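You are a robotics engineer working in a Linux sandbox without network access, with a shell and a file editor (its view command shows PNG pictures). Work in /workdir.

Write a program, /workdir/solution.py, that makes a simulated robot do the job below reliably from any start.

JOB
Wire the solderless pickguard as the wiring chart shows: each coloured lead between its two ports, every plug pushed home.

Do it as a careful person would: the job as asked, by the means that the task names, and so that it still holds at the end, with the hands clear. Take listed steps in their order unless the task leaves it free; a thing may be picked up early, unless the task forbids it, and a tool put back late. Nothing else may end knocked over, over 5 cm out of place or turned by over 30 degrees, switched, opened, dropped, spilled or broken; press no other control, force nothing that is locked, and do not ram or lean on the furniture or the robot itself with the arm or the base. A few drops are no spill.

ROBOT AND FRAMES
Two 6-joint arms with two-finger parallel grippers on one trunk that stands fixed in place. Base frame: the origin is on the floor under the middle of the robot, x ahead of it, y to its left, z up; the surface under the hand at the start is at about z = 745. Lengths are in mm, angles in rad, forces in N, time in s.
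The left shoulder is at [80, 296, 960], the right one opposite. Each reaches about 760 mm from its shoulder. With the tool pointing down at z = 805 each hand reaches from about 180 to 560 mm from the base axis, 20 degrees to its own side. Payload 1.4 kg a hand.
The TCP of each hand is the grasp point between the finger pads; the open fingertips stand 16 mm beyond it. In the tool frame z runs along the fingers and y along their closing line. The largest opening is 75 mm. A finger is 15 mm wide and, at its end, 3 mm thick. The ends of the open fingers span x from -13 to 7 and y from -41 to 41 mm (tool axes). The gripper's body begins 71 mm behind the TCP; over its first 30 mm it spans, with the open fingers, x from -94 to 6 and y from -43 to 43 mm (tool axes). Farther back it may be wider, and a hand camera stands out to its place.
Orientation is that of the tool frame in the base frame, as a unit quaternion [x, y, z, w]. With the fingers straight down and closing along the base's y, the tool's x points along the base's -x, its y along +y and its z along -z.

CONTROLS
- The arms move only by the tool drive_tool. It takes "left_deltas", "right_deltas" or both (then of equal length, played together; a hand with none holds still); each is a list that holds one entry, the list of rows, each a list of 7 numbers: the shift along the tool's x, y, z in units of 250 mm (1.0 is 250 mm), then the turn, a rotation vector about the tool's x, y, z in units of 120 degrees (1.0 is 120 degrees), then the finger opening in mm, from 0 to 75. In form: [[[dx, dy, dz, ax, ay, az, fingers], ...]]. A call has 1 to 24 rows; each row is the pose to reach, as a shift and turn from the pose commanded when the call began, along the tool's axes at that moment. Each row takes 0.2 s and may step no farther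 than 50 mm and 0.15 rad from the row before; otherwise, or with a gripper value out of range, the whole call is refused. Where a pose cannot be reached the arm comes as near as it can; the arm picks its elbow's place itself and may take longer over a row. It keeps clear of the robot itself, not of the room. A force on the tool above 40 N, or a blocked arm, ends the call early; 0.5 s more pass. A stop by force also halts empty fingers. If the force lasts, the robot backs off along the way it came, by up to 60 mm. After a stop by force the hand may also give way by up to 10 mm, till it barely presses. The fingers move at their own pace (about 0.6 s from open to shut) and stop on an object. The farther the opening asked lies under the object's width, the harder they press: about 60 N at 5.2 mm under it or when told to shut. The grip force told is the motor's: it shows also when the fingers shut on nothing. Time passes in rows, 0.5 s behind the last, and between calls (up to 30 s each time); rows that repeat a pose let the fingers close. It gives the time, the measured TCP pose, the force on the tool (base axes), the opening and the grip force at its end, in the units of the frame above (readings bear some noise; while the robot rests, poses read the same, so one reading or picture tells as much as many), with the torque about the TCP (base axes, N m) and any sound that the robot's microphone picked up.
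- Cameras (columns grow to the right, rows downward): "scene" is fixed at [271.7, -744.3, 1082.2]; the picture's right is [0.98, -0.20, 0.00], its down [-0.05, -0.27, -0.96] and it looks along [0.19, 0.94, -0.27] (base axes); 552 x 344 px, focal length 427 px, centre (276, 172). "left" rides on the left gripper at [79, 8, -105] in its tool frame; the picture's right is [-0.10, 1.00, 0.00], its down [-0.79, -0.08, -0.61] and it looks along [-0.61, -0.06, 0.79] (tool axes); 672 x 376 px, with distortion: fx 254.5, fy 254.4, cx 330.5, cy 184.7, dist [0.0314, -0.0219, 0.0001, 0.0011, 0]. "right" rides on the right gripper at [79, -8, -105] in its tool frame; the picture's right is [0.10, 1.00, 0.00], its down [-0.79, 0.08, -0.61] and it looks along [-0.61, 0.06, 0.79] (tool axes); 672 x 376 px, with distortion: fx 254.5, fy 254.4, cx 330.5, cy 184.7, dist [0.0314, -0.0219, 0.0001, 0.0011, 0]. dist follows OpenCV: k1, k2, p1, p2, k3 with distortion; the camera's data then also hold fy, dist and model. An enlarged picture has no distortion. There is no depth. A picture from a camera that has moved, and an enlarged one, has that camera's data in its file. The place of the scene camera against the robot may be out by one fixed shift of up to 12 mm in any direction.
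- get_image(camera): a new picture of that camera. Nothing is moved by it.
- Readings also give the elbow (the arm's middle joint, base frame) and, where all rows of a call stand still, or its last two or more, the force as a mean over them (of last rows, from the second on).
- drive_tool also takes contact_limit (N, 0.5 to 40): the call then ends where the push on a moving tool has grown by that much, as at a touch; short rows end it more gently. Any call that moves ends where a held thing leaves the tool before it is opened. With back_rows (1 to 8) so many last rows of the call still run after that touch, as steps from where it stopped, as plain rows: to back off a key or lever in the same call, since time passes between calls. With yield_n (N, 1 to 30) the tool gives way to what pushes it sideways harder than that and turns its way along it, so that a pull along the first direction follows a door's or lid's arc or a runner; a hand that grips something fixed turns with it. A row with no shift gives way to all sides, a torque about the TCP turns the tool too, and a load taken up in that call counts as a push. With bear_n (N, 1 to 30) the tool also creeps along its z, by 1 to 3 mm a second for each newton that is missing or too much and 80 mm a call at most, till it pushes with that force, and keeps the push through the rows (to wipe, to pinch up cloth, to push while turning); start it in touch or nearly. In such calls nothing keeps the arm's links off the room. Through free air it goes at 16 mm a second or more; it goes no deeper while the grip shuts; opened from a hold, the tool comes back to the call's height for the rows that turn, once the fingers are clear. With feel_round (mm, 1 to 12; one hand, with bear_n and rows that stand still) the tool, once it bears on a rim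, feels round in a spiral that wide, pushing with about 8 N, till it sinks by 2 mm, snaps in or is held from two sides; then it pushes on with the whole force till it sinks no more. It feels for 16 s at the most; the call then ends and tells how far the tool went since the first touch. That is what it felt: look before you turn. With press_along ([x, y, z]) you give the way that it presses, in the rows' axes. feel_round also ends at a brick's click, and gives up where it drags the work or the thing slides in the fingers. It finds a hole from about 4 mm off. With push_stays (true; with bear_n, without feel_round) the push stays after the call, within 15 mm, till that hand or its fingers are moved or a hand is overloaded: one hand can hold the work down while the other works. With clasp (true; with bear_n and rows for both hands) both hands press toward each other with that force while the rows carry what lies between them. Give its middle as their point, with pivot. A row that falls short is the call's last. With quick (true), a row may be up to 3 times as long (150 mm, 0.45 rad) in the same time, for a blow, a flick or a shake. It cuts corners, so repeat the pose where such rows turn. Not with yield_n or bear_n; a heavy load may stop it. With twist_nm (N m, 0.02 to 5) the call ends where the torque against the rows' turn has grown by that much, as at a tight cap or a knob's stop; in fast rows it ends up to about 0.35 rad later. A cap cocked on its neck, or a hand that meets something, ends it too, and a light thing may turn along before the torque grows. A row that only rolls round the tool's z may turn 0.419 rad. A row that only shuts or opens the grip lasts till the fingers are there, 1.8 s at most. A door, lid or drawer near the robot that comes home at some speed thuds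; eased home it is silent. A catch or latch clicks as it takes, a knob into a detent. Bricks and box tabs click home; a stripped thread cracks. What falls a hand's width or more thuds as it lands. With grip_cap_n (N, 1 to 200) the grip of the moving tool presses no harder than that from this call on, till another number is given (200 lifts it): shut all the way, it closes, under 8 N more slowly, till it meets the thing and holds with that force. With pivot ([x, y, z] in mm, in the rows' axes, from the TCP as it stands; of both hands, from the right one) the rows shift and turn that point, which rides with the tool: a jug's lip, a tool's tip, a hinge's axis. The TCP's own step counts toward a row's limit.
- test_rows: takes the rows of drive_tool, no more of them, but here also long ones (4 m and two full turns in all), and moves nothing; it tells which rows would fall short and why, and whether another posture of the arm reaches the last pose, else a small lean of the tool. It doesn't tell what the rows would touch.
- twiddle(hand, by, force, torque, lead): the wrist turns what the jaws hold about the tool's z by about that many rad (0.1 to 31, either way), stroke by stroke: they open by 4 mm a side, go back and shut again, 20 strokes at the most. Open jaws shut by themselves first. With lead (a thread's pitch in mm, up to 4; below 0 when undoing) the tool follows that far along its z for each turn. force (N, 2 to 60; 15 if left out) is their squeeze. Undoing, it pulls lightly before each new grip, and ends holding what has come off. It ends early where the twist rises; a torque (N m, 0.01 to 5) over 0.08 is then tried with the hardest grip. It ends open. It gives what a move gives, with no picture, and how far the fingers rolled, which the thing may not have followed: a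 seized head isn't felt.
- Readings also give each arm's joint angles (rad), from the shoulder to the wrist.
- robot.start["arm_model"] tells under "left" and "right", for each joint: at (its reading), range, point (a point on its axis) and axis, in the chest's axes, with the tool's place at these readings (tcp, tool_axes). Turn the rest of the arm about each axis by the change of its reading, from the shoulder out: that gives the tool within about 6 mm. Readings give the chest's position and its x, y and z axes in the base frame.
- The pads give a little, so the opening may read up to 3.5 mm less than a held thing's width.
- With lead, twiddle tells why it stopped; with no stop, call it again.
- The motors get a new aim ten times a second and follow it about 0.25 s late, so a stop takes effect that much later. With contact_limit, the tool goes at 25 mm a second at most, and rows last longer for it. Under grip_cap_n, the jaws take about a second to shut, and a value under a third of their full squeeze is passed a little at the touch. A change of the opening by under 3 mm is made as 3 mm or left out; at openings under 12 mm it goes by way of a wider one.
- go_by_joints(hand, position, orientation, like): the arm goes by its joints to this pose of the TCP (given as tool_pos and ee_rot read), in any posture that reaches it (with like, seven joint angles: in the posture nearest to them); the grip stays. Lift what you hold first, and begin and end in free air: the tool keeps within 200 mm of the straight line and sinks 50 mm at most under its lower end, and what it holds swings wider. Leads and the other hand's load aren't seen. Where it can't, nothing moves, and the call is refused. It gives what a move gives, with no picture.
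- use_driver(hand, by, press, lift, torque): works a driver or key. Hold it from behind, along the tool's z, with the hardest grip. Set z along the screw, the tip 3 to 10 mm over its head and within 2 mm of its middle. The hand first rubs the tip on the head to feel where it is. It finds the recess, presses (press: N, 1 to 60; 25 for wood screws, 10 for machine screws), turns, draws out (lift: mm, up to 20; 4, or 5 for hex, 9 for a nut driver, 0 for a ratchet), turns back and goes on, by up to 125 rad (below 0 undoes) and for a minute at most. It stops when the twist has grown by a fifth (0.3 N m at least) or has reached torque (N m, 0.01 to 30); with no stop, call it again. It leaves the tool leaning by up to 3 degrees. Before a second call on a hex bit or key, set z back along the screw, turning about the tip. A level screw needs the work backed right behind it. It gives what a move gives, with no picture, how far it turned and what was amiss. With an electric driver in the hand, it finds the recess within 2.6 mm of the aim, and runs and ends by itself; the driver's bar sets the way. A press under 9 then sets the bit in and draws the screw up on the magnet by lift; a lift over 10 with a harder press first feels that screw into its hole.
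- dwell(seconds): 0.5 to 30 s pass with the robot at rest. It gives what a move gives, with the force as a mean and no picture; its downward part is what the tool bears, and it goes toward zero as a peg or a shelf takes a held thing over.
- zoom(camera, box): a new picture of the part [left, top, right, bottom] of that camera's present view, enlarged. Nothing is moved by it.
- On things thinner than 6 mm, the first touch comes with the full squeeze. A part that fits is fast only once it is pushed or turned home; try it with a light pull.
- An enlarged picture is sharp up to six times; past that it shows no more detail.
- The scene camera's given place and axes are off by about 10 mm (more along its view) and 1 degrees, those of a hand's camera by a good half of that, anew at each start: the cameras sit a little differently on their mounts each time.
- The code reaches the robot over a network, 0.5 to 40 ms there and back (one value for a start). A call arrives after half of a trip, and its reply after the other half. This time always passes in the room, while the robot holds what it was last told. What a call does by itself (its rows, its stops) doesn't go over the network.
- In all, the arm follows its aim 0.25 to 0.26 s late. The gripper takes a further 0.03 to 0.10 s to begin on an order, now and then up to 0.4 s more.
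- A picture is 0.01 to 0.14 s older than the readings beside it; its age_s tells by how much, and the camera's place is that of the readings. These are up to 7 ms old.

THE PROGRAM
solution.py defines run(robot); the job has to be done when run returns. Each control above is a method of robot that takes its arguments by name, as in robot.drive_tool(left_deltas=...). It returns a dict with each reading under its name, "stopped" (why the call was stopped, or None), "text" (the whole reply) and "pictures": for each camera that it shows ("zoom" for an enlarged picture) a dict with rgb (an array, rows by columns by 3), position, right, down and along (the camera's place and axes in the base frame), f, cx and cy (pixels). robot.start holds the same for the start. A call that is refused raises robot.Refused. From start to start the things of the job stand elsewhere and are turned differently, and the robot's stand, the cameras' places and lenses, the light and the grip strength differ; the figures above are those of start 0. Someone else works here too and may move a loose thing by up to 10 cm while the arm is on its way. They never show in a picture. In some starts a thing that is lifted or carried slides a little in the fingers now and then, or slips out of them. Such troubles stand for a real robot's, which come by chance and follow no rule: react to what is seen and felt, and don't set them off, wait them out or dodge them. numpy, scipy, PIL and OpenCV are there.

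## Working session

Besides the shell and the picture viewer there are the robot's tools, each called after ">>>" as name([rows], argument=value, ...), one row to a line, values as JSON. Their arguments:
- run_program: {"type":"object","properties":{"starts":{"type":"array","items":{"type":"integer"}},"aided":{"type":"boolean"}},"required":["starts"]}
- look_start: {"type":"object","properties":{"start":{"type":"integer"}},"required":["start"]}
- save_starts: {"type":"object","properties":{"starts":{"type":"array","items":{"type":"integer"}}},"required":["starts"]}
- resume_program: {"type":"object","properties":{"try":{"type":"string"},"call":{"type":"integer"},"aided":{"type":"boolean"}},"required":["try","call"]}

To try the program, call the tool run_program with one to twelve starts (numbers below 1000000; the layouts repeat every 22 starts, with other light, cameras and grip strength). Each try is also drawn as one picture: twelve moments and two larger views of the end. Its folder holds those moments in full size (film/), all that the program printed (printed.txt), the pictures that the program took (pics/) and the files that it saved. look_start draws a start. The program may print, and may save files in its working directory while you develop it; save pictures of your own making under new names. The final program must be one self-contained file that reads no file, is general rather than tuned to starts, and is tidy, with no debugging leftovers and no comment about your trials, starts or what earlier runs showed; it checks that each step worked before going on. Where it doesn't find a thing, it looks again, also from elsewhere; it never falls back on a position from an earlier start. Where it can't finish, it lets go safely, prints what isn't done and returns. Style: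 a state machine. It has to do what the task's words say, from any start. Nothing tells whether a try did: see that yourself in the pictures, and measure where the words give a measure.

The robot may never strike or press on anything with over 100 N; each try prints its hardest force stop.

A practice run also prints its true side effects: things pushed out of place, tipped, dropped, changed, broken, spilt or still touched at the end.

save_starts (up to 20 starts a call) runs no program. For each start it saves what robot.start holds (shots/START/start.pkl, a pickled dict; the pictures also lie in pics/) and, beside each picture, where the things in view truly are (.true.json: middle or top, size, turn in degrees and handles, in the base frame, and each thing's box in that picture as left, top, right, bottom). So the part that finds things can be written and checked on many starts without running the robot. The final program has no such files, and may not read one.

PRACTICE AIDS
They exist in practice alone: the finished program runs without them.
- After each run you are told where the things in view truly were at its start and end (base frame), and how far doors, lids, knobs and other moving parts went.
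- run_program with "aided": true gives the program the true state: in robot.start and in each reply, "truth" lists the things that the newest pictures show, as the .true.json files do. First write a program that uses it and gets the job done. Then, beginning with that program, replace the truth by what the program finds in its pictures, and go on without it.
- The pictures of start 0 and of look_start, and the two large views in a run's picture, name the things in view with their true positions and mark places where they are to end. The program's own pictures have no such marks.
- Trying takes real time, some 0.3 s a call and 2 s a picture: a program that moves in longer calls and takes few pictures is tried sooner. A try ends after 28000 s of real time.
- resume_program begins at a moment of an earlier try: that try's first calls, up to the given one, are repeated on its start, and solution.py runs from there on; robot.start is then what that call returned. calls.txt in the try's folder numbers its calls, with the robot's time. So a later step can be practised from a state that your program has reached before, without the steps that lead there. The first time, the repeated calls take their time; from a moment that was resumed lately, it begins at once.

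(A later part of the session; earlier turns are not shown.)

View /workdir/tmp/e1.png

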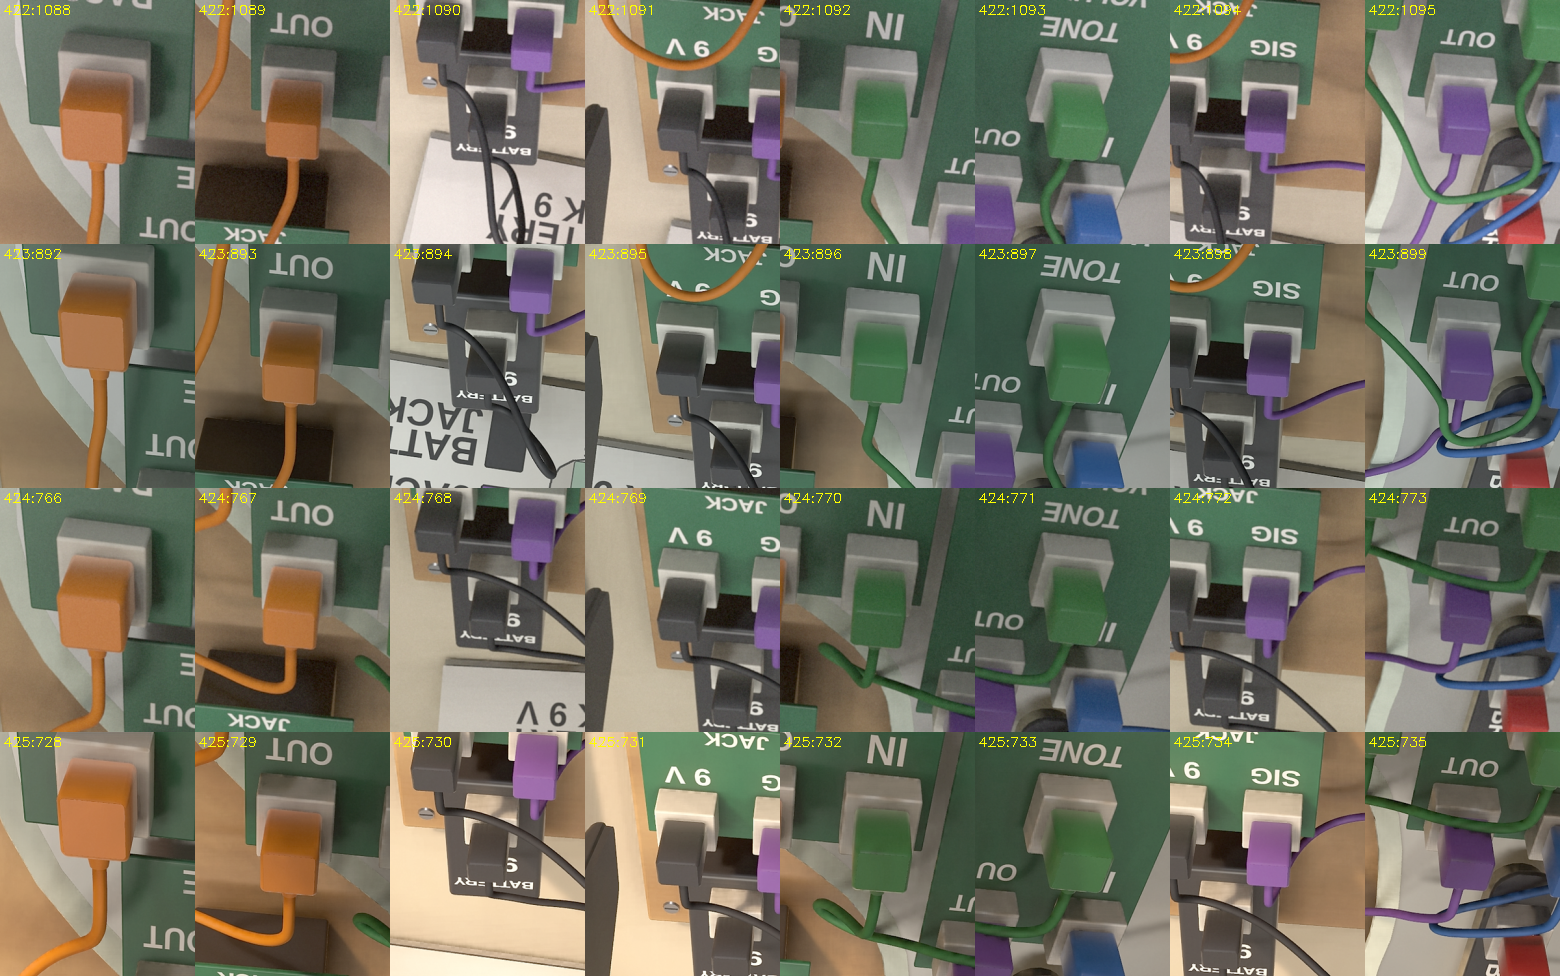

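View /workdir/tmp/e2.png

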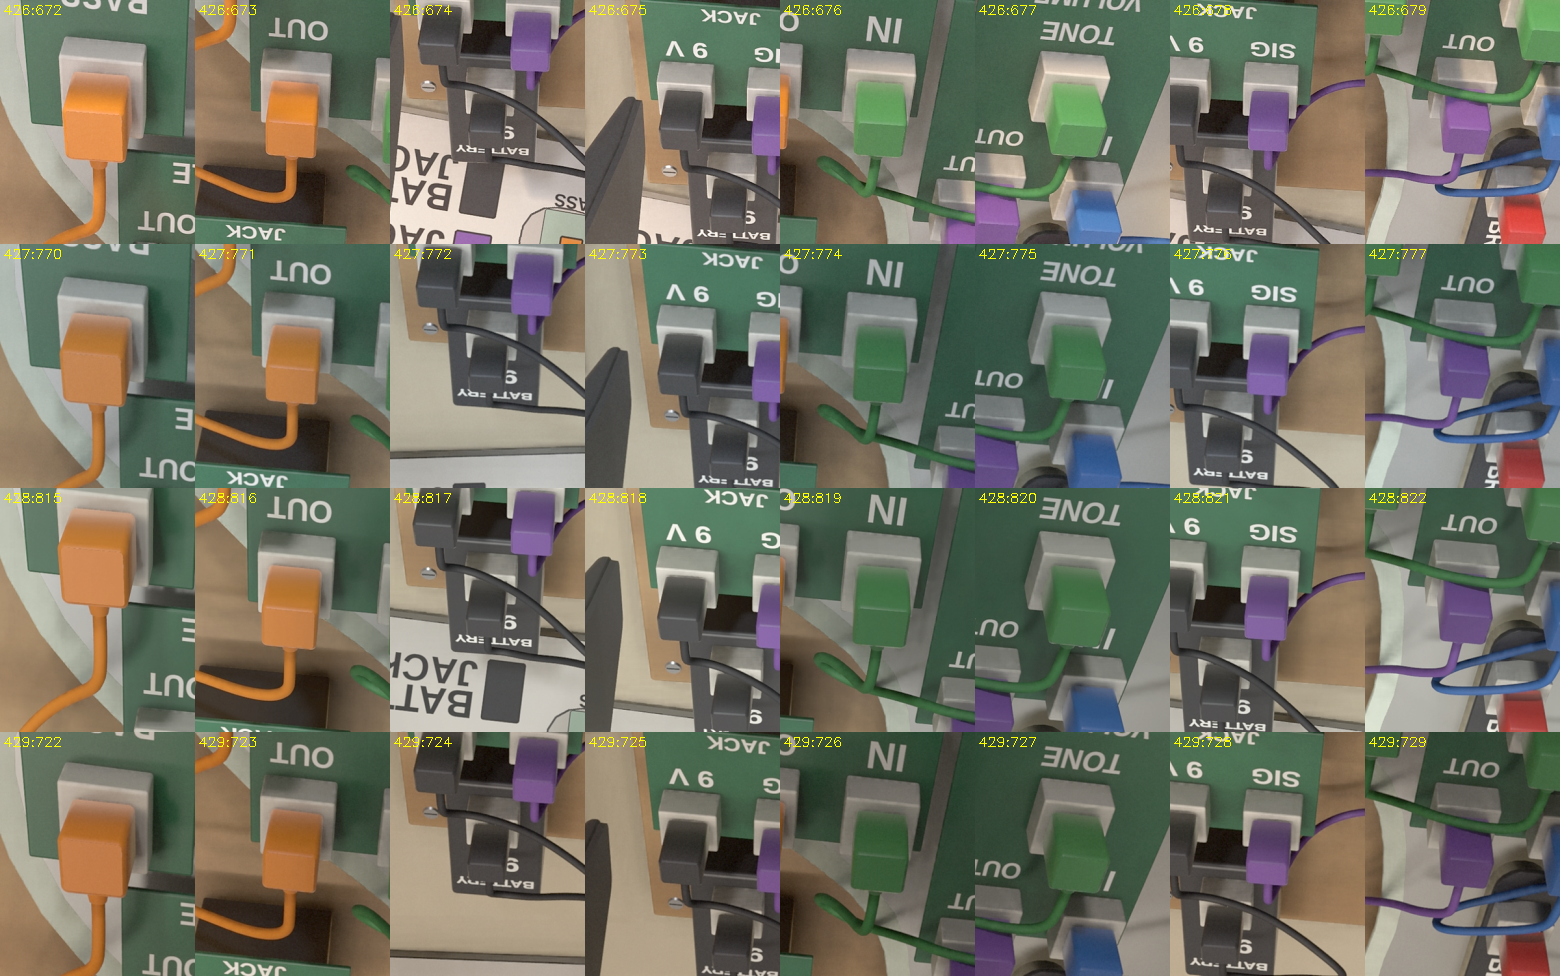

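View /workdir/tmp/e3.png

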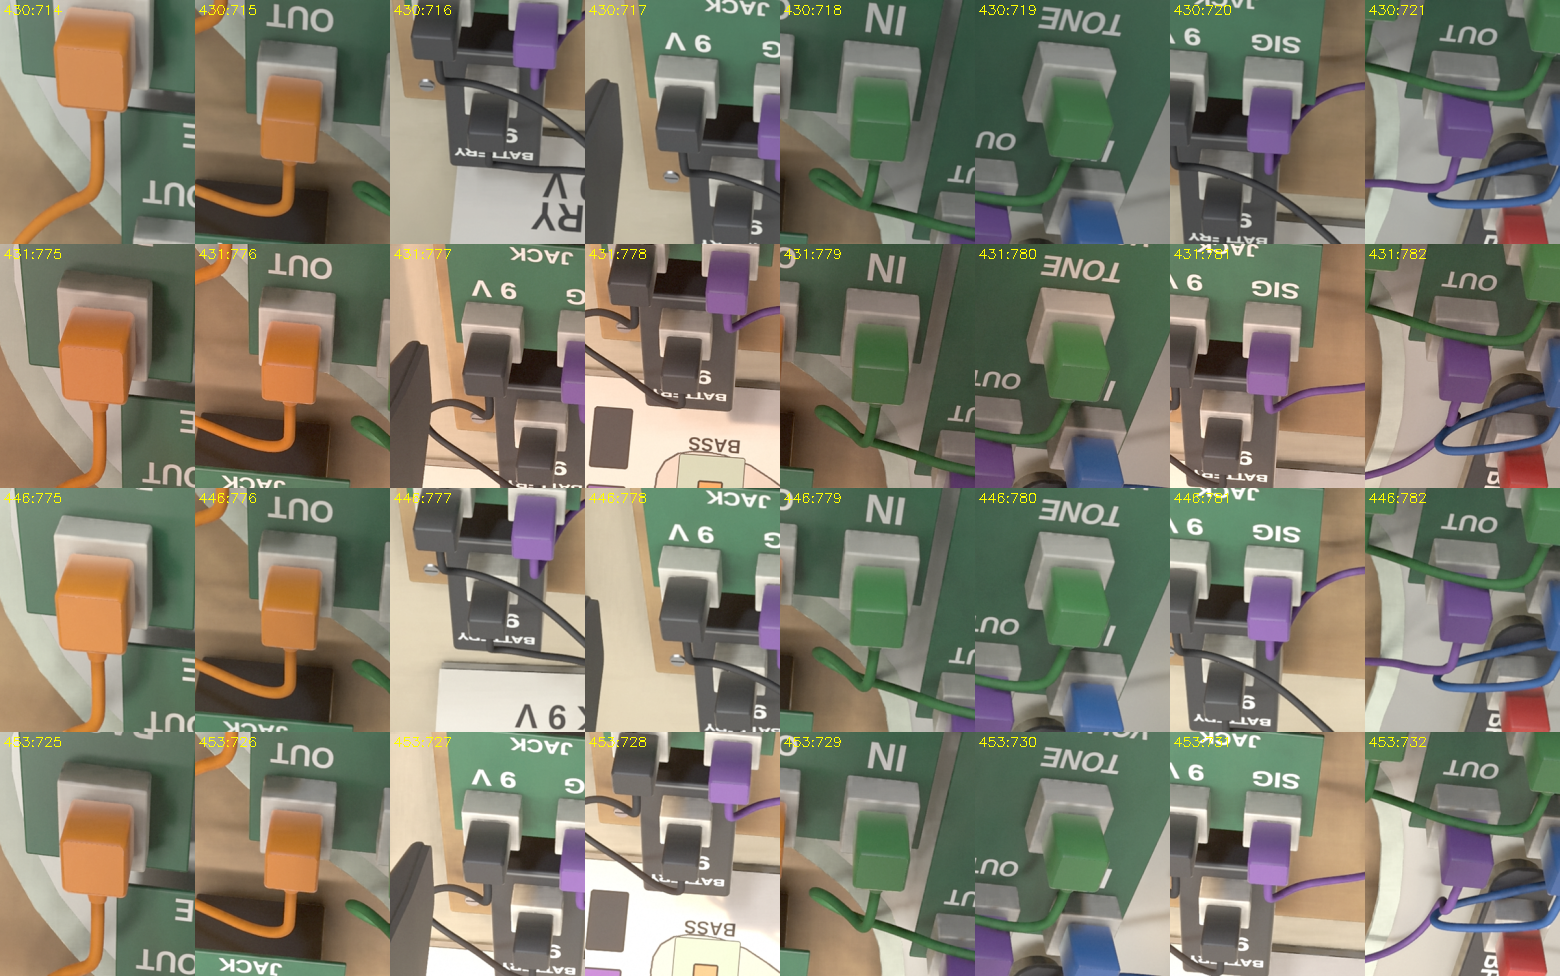

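```bash
cd /workdir; sed -n 1,8p solution.py; grep -n -i "chart\|WIRING" solution.py; grep -n -i "trial\|start [0-9]\|earlier run\|debug\|truth\|TODO" solution.py; tail -32 solution.py; python -m py_compile solution.py && echo compiles; for s in 045_start421 046_start424 046_start431; do echo $s; cat runs/$s/printed.txt; done; cat $(ls runs/046_start431/pics/*.json | sed -n 30p) | head -c 600
```

```text
"""Wire the solderless pickguard as its chart shows.

The hand cameras find the board, and fix each hand's true pose against it. One hand draws a plug
from the rack and lifts the lead; the other catches the hanging plug. Both plugs are then lined up
by sight and pushed home, one after the other. At the end every plug is looked at once more.
"""

import heapq
1:"""Wire the solderless pickguard as its chart shows.
178:CHART = {
344:    """Whether a gripper at a pose would be down in the bench, or in the chart that leans behind the board."""
602:        raise Trouble("a hand would strike the bench or the chart")
926:    names, cost = list(CHART), np.zeros((len(RACK_ROWS), len(CHART)))
1822:    a, b = CHART[colour]
1831:    outer = fixed in CHART[colour] and is_outer(colour, port)
1910:                   for (a, b), (cost, _) in self.walks(CHART[colour], taken).items()
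1978:        return {plug.hole for plug in self.bench.plugs if plug.colour == colour} == set(CHART[colour])
2050:        halfway = set(filter(self.wired, CHART)) in (set(LEFT_LEADS), set(RIGHT_LEADS))
2130:        ports, final = self.targets, set(self.targets.values()) == set(CHART[self.colour])
2156:        walks = self.planner.walks(CHART[self.colour], self.taken_ports())
2157:        if ports not in walks or not self.taken_ports().isdisjoint(CHART[self.colour]):
2233:        undone = [f"the {colour} lead is not wired" for colour in CHART if not self.wired(colour)]
2047:        todo = [colour for colour in self.planner.order() if self.setbacks[colour] < MAX_SETBACKS]
2049:        self.colour = next((colour for colour in todo if not self.wired(colour) or colour in proud), None)
        if len(self.holders) != 1:
            return State.LOWER if self.holders else State.CHOOSE
        self.first = self.holders[0]
        if self.bench.partner(self.first.plug).hole not in PORTS:
            return State.LIFT
        self.first.rise(np.clip(PORT_TOP + 45 - self.first.pose[2, 3], 0, 25), pace=8)
        self.choose_ports()
        return State.SEAT

    def put_away(self):
        """Give up the lead in hand."""
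        for hand in self.holders:
            if hand.other.plug:
                withdraw(hand)
            else:
                lay_down(hand)

    def finish(self):
        """Clear the hands, and tell what is not done."""
        for step in (self.put_away, *(partial(withdraw, hand) for hand in self.hands)):
            try:
                step()
            except (Trouble, self.robot.Refused) as trouble:
                print(f"FINISH: {trouble}")
        undone = [f"the {colour} lead is not wired" for colour in CHART if not self.wired(colour)]
        undone += [f"the {plug.colour} plug in {plug.hole} may not be home" for plug in self.bench.plugs if plug.proud]
        print("Not done: " + "; ".join(undone) + "." if undone else "All leads are wired and pushed home.")
        return State.DONE


def run(robot):
    Job(robot).run()
compiles
045_start421
All leads are wired and pushed home.
046_start424
the red plug is not in rack -80 +319
All leads are wired and pushed home.
046_start431
the purple plug is not in rack -80 -319
the purple plug is not in rack +80 -319
All leads are wired and pushed home.
{"position": [234.5, 149.8, 919.9], "right": [0.0685, 0.9977, 0.0056], "down": [0.6707, -0.0502, 0.74], "along": [0.7385, -0.0469, -0.6726], "f": 235.6, "cx": 329.8, "cy": 184.7, "age_s": 0.122}
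```

View /workdir/runs/046_start431/film.png

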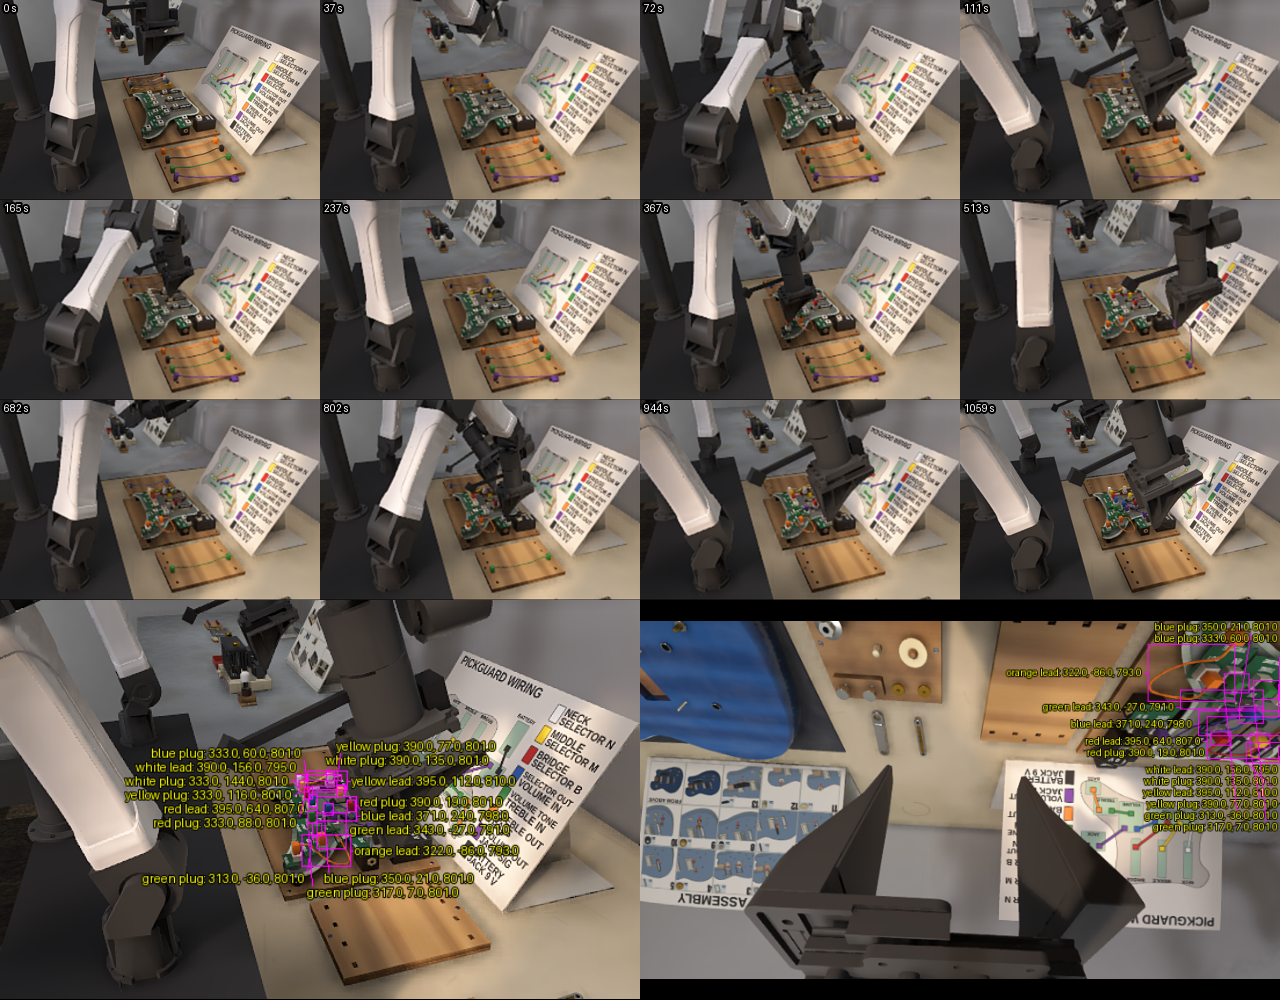

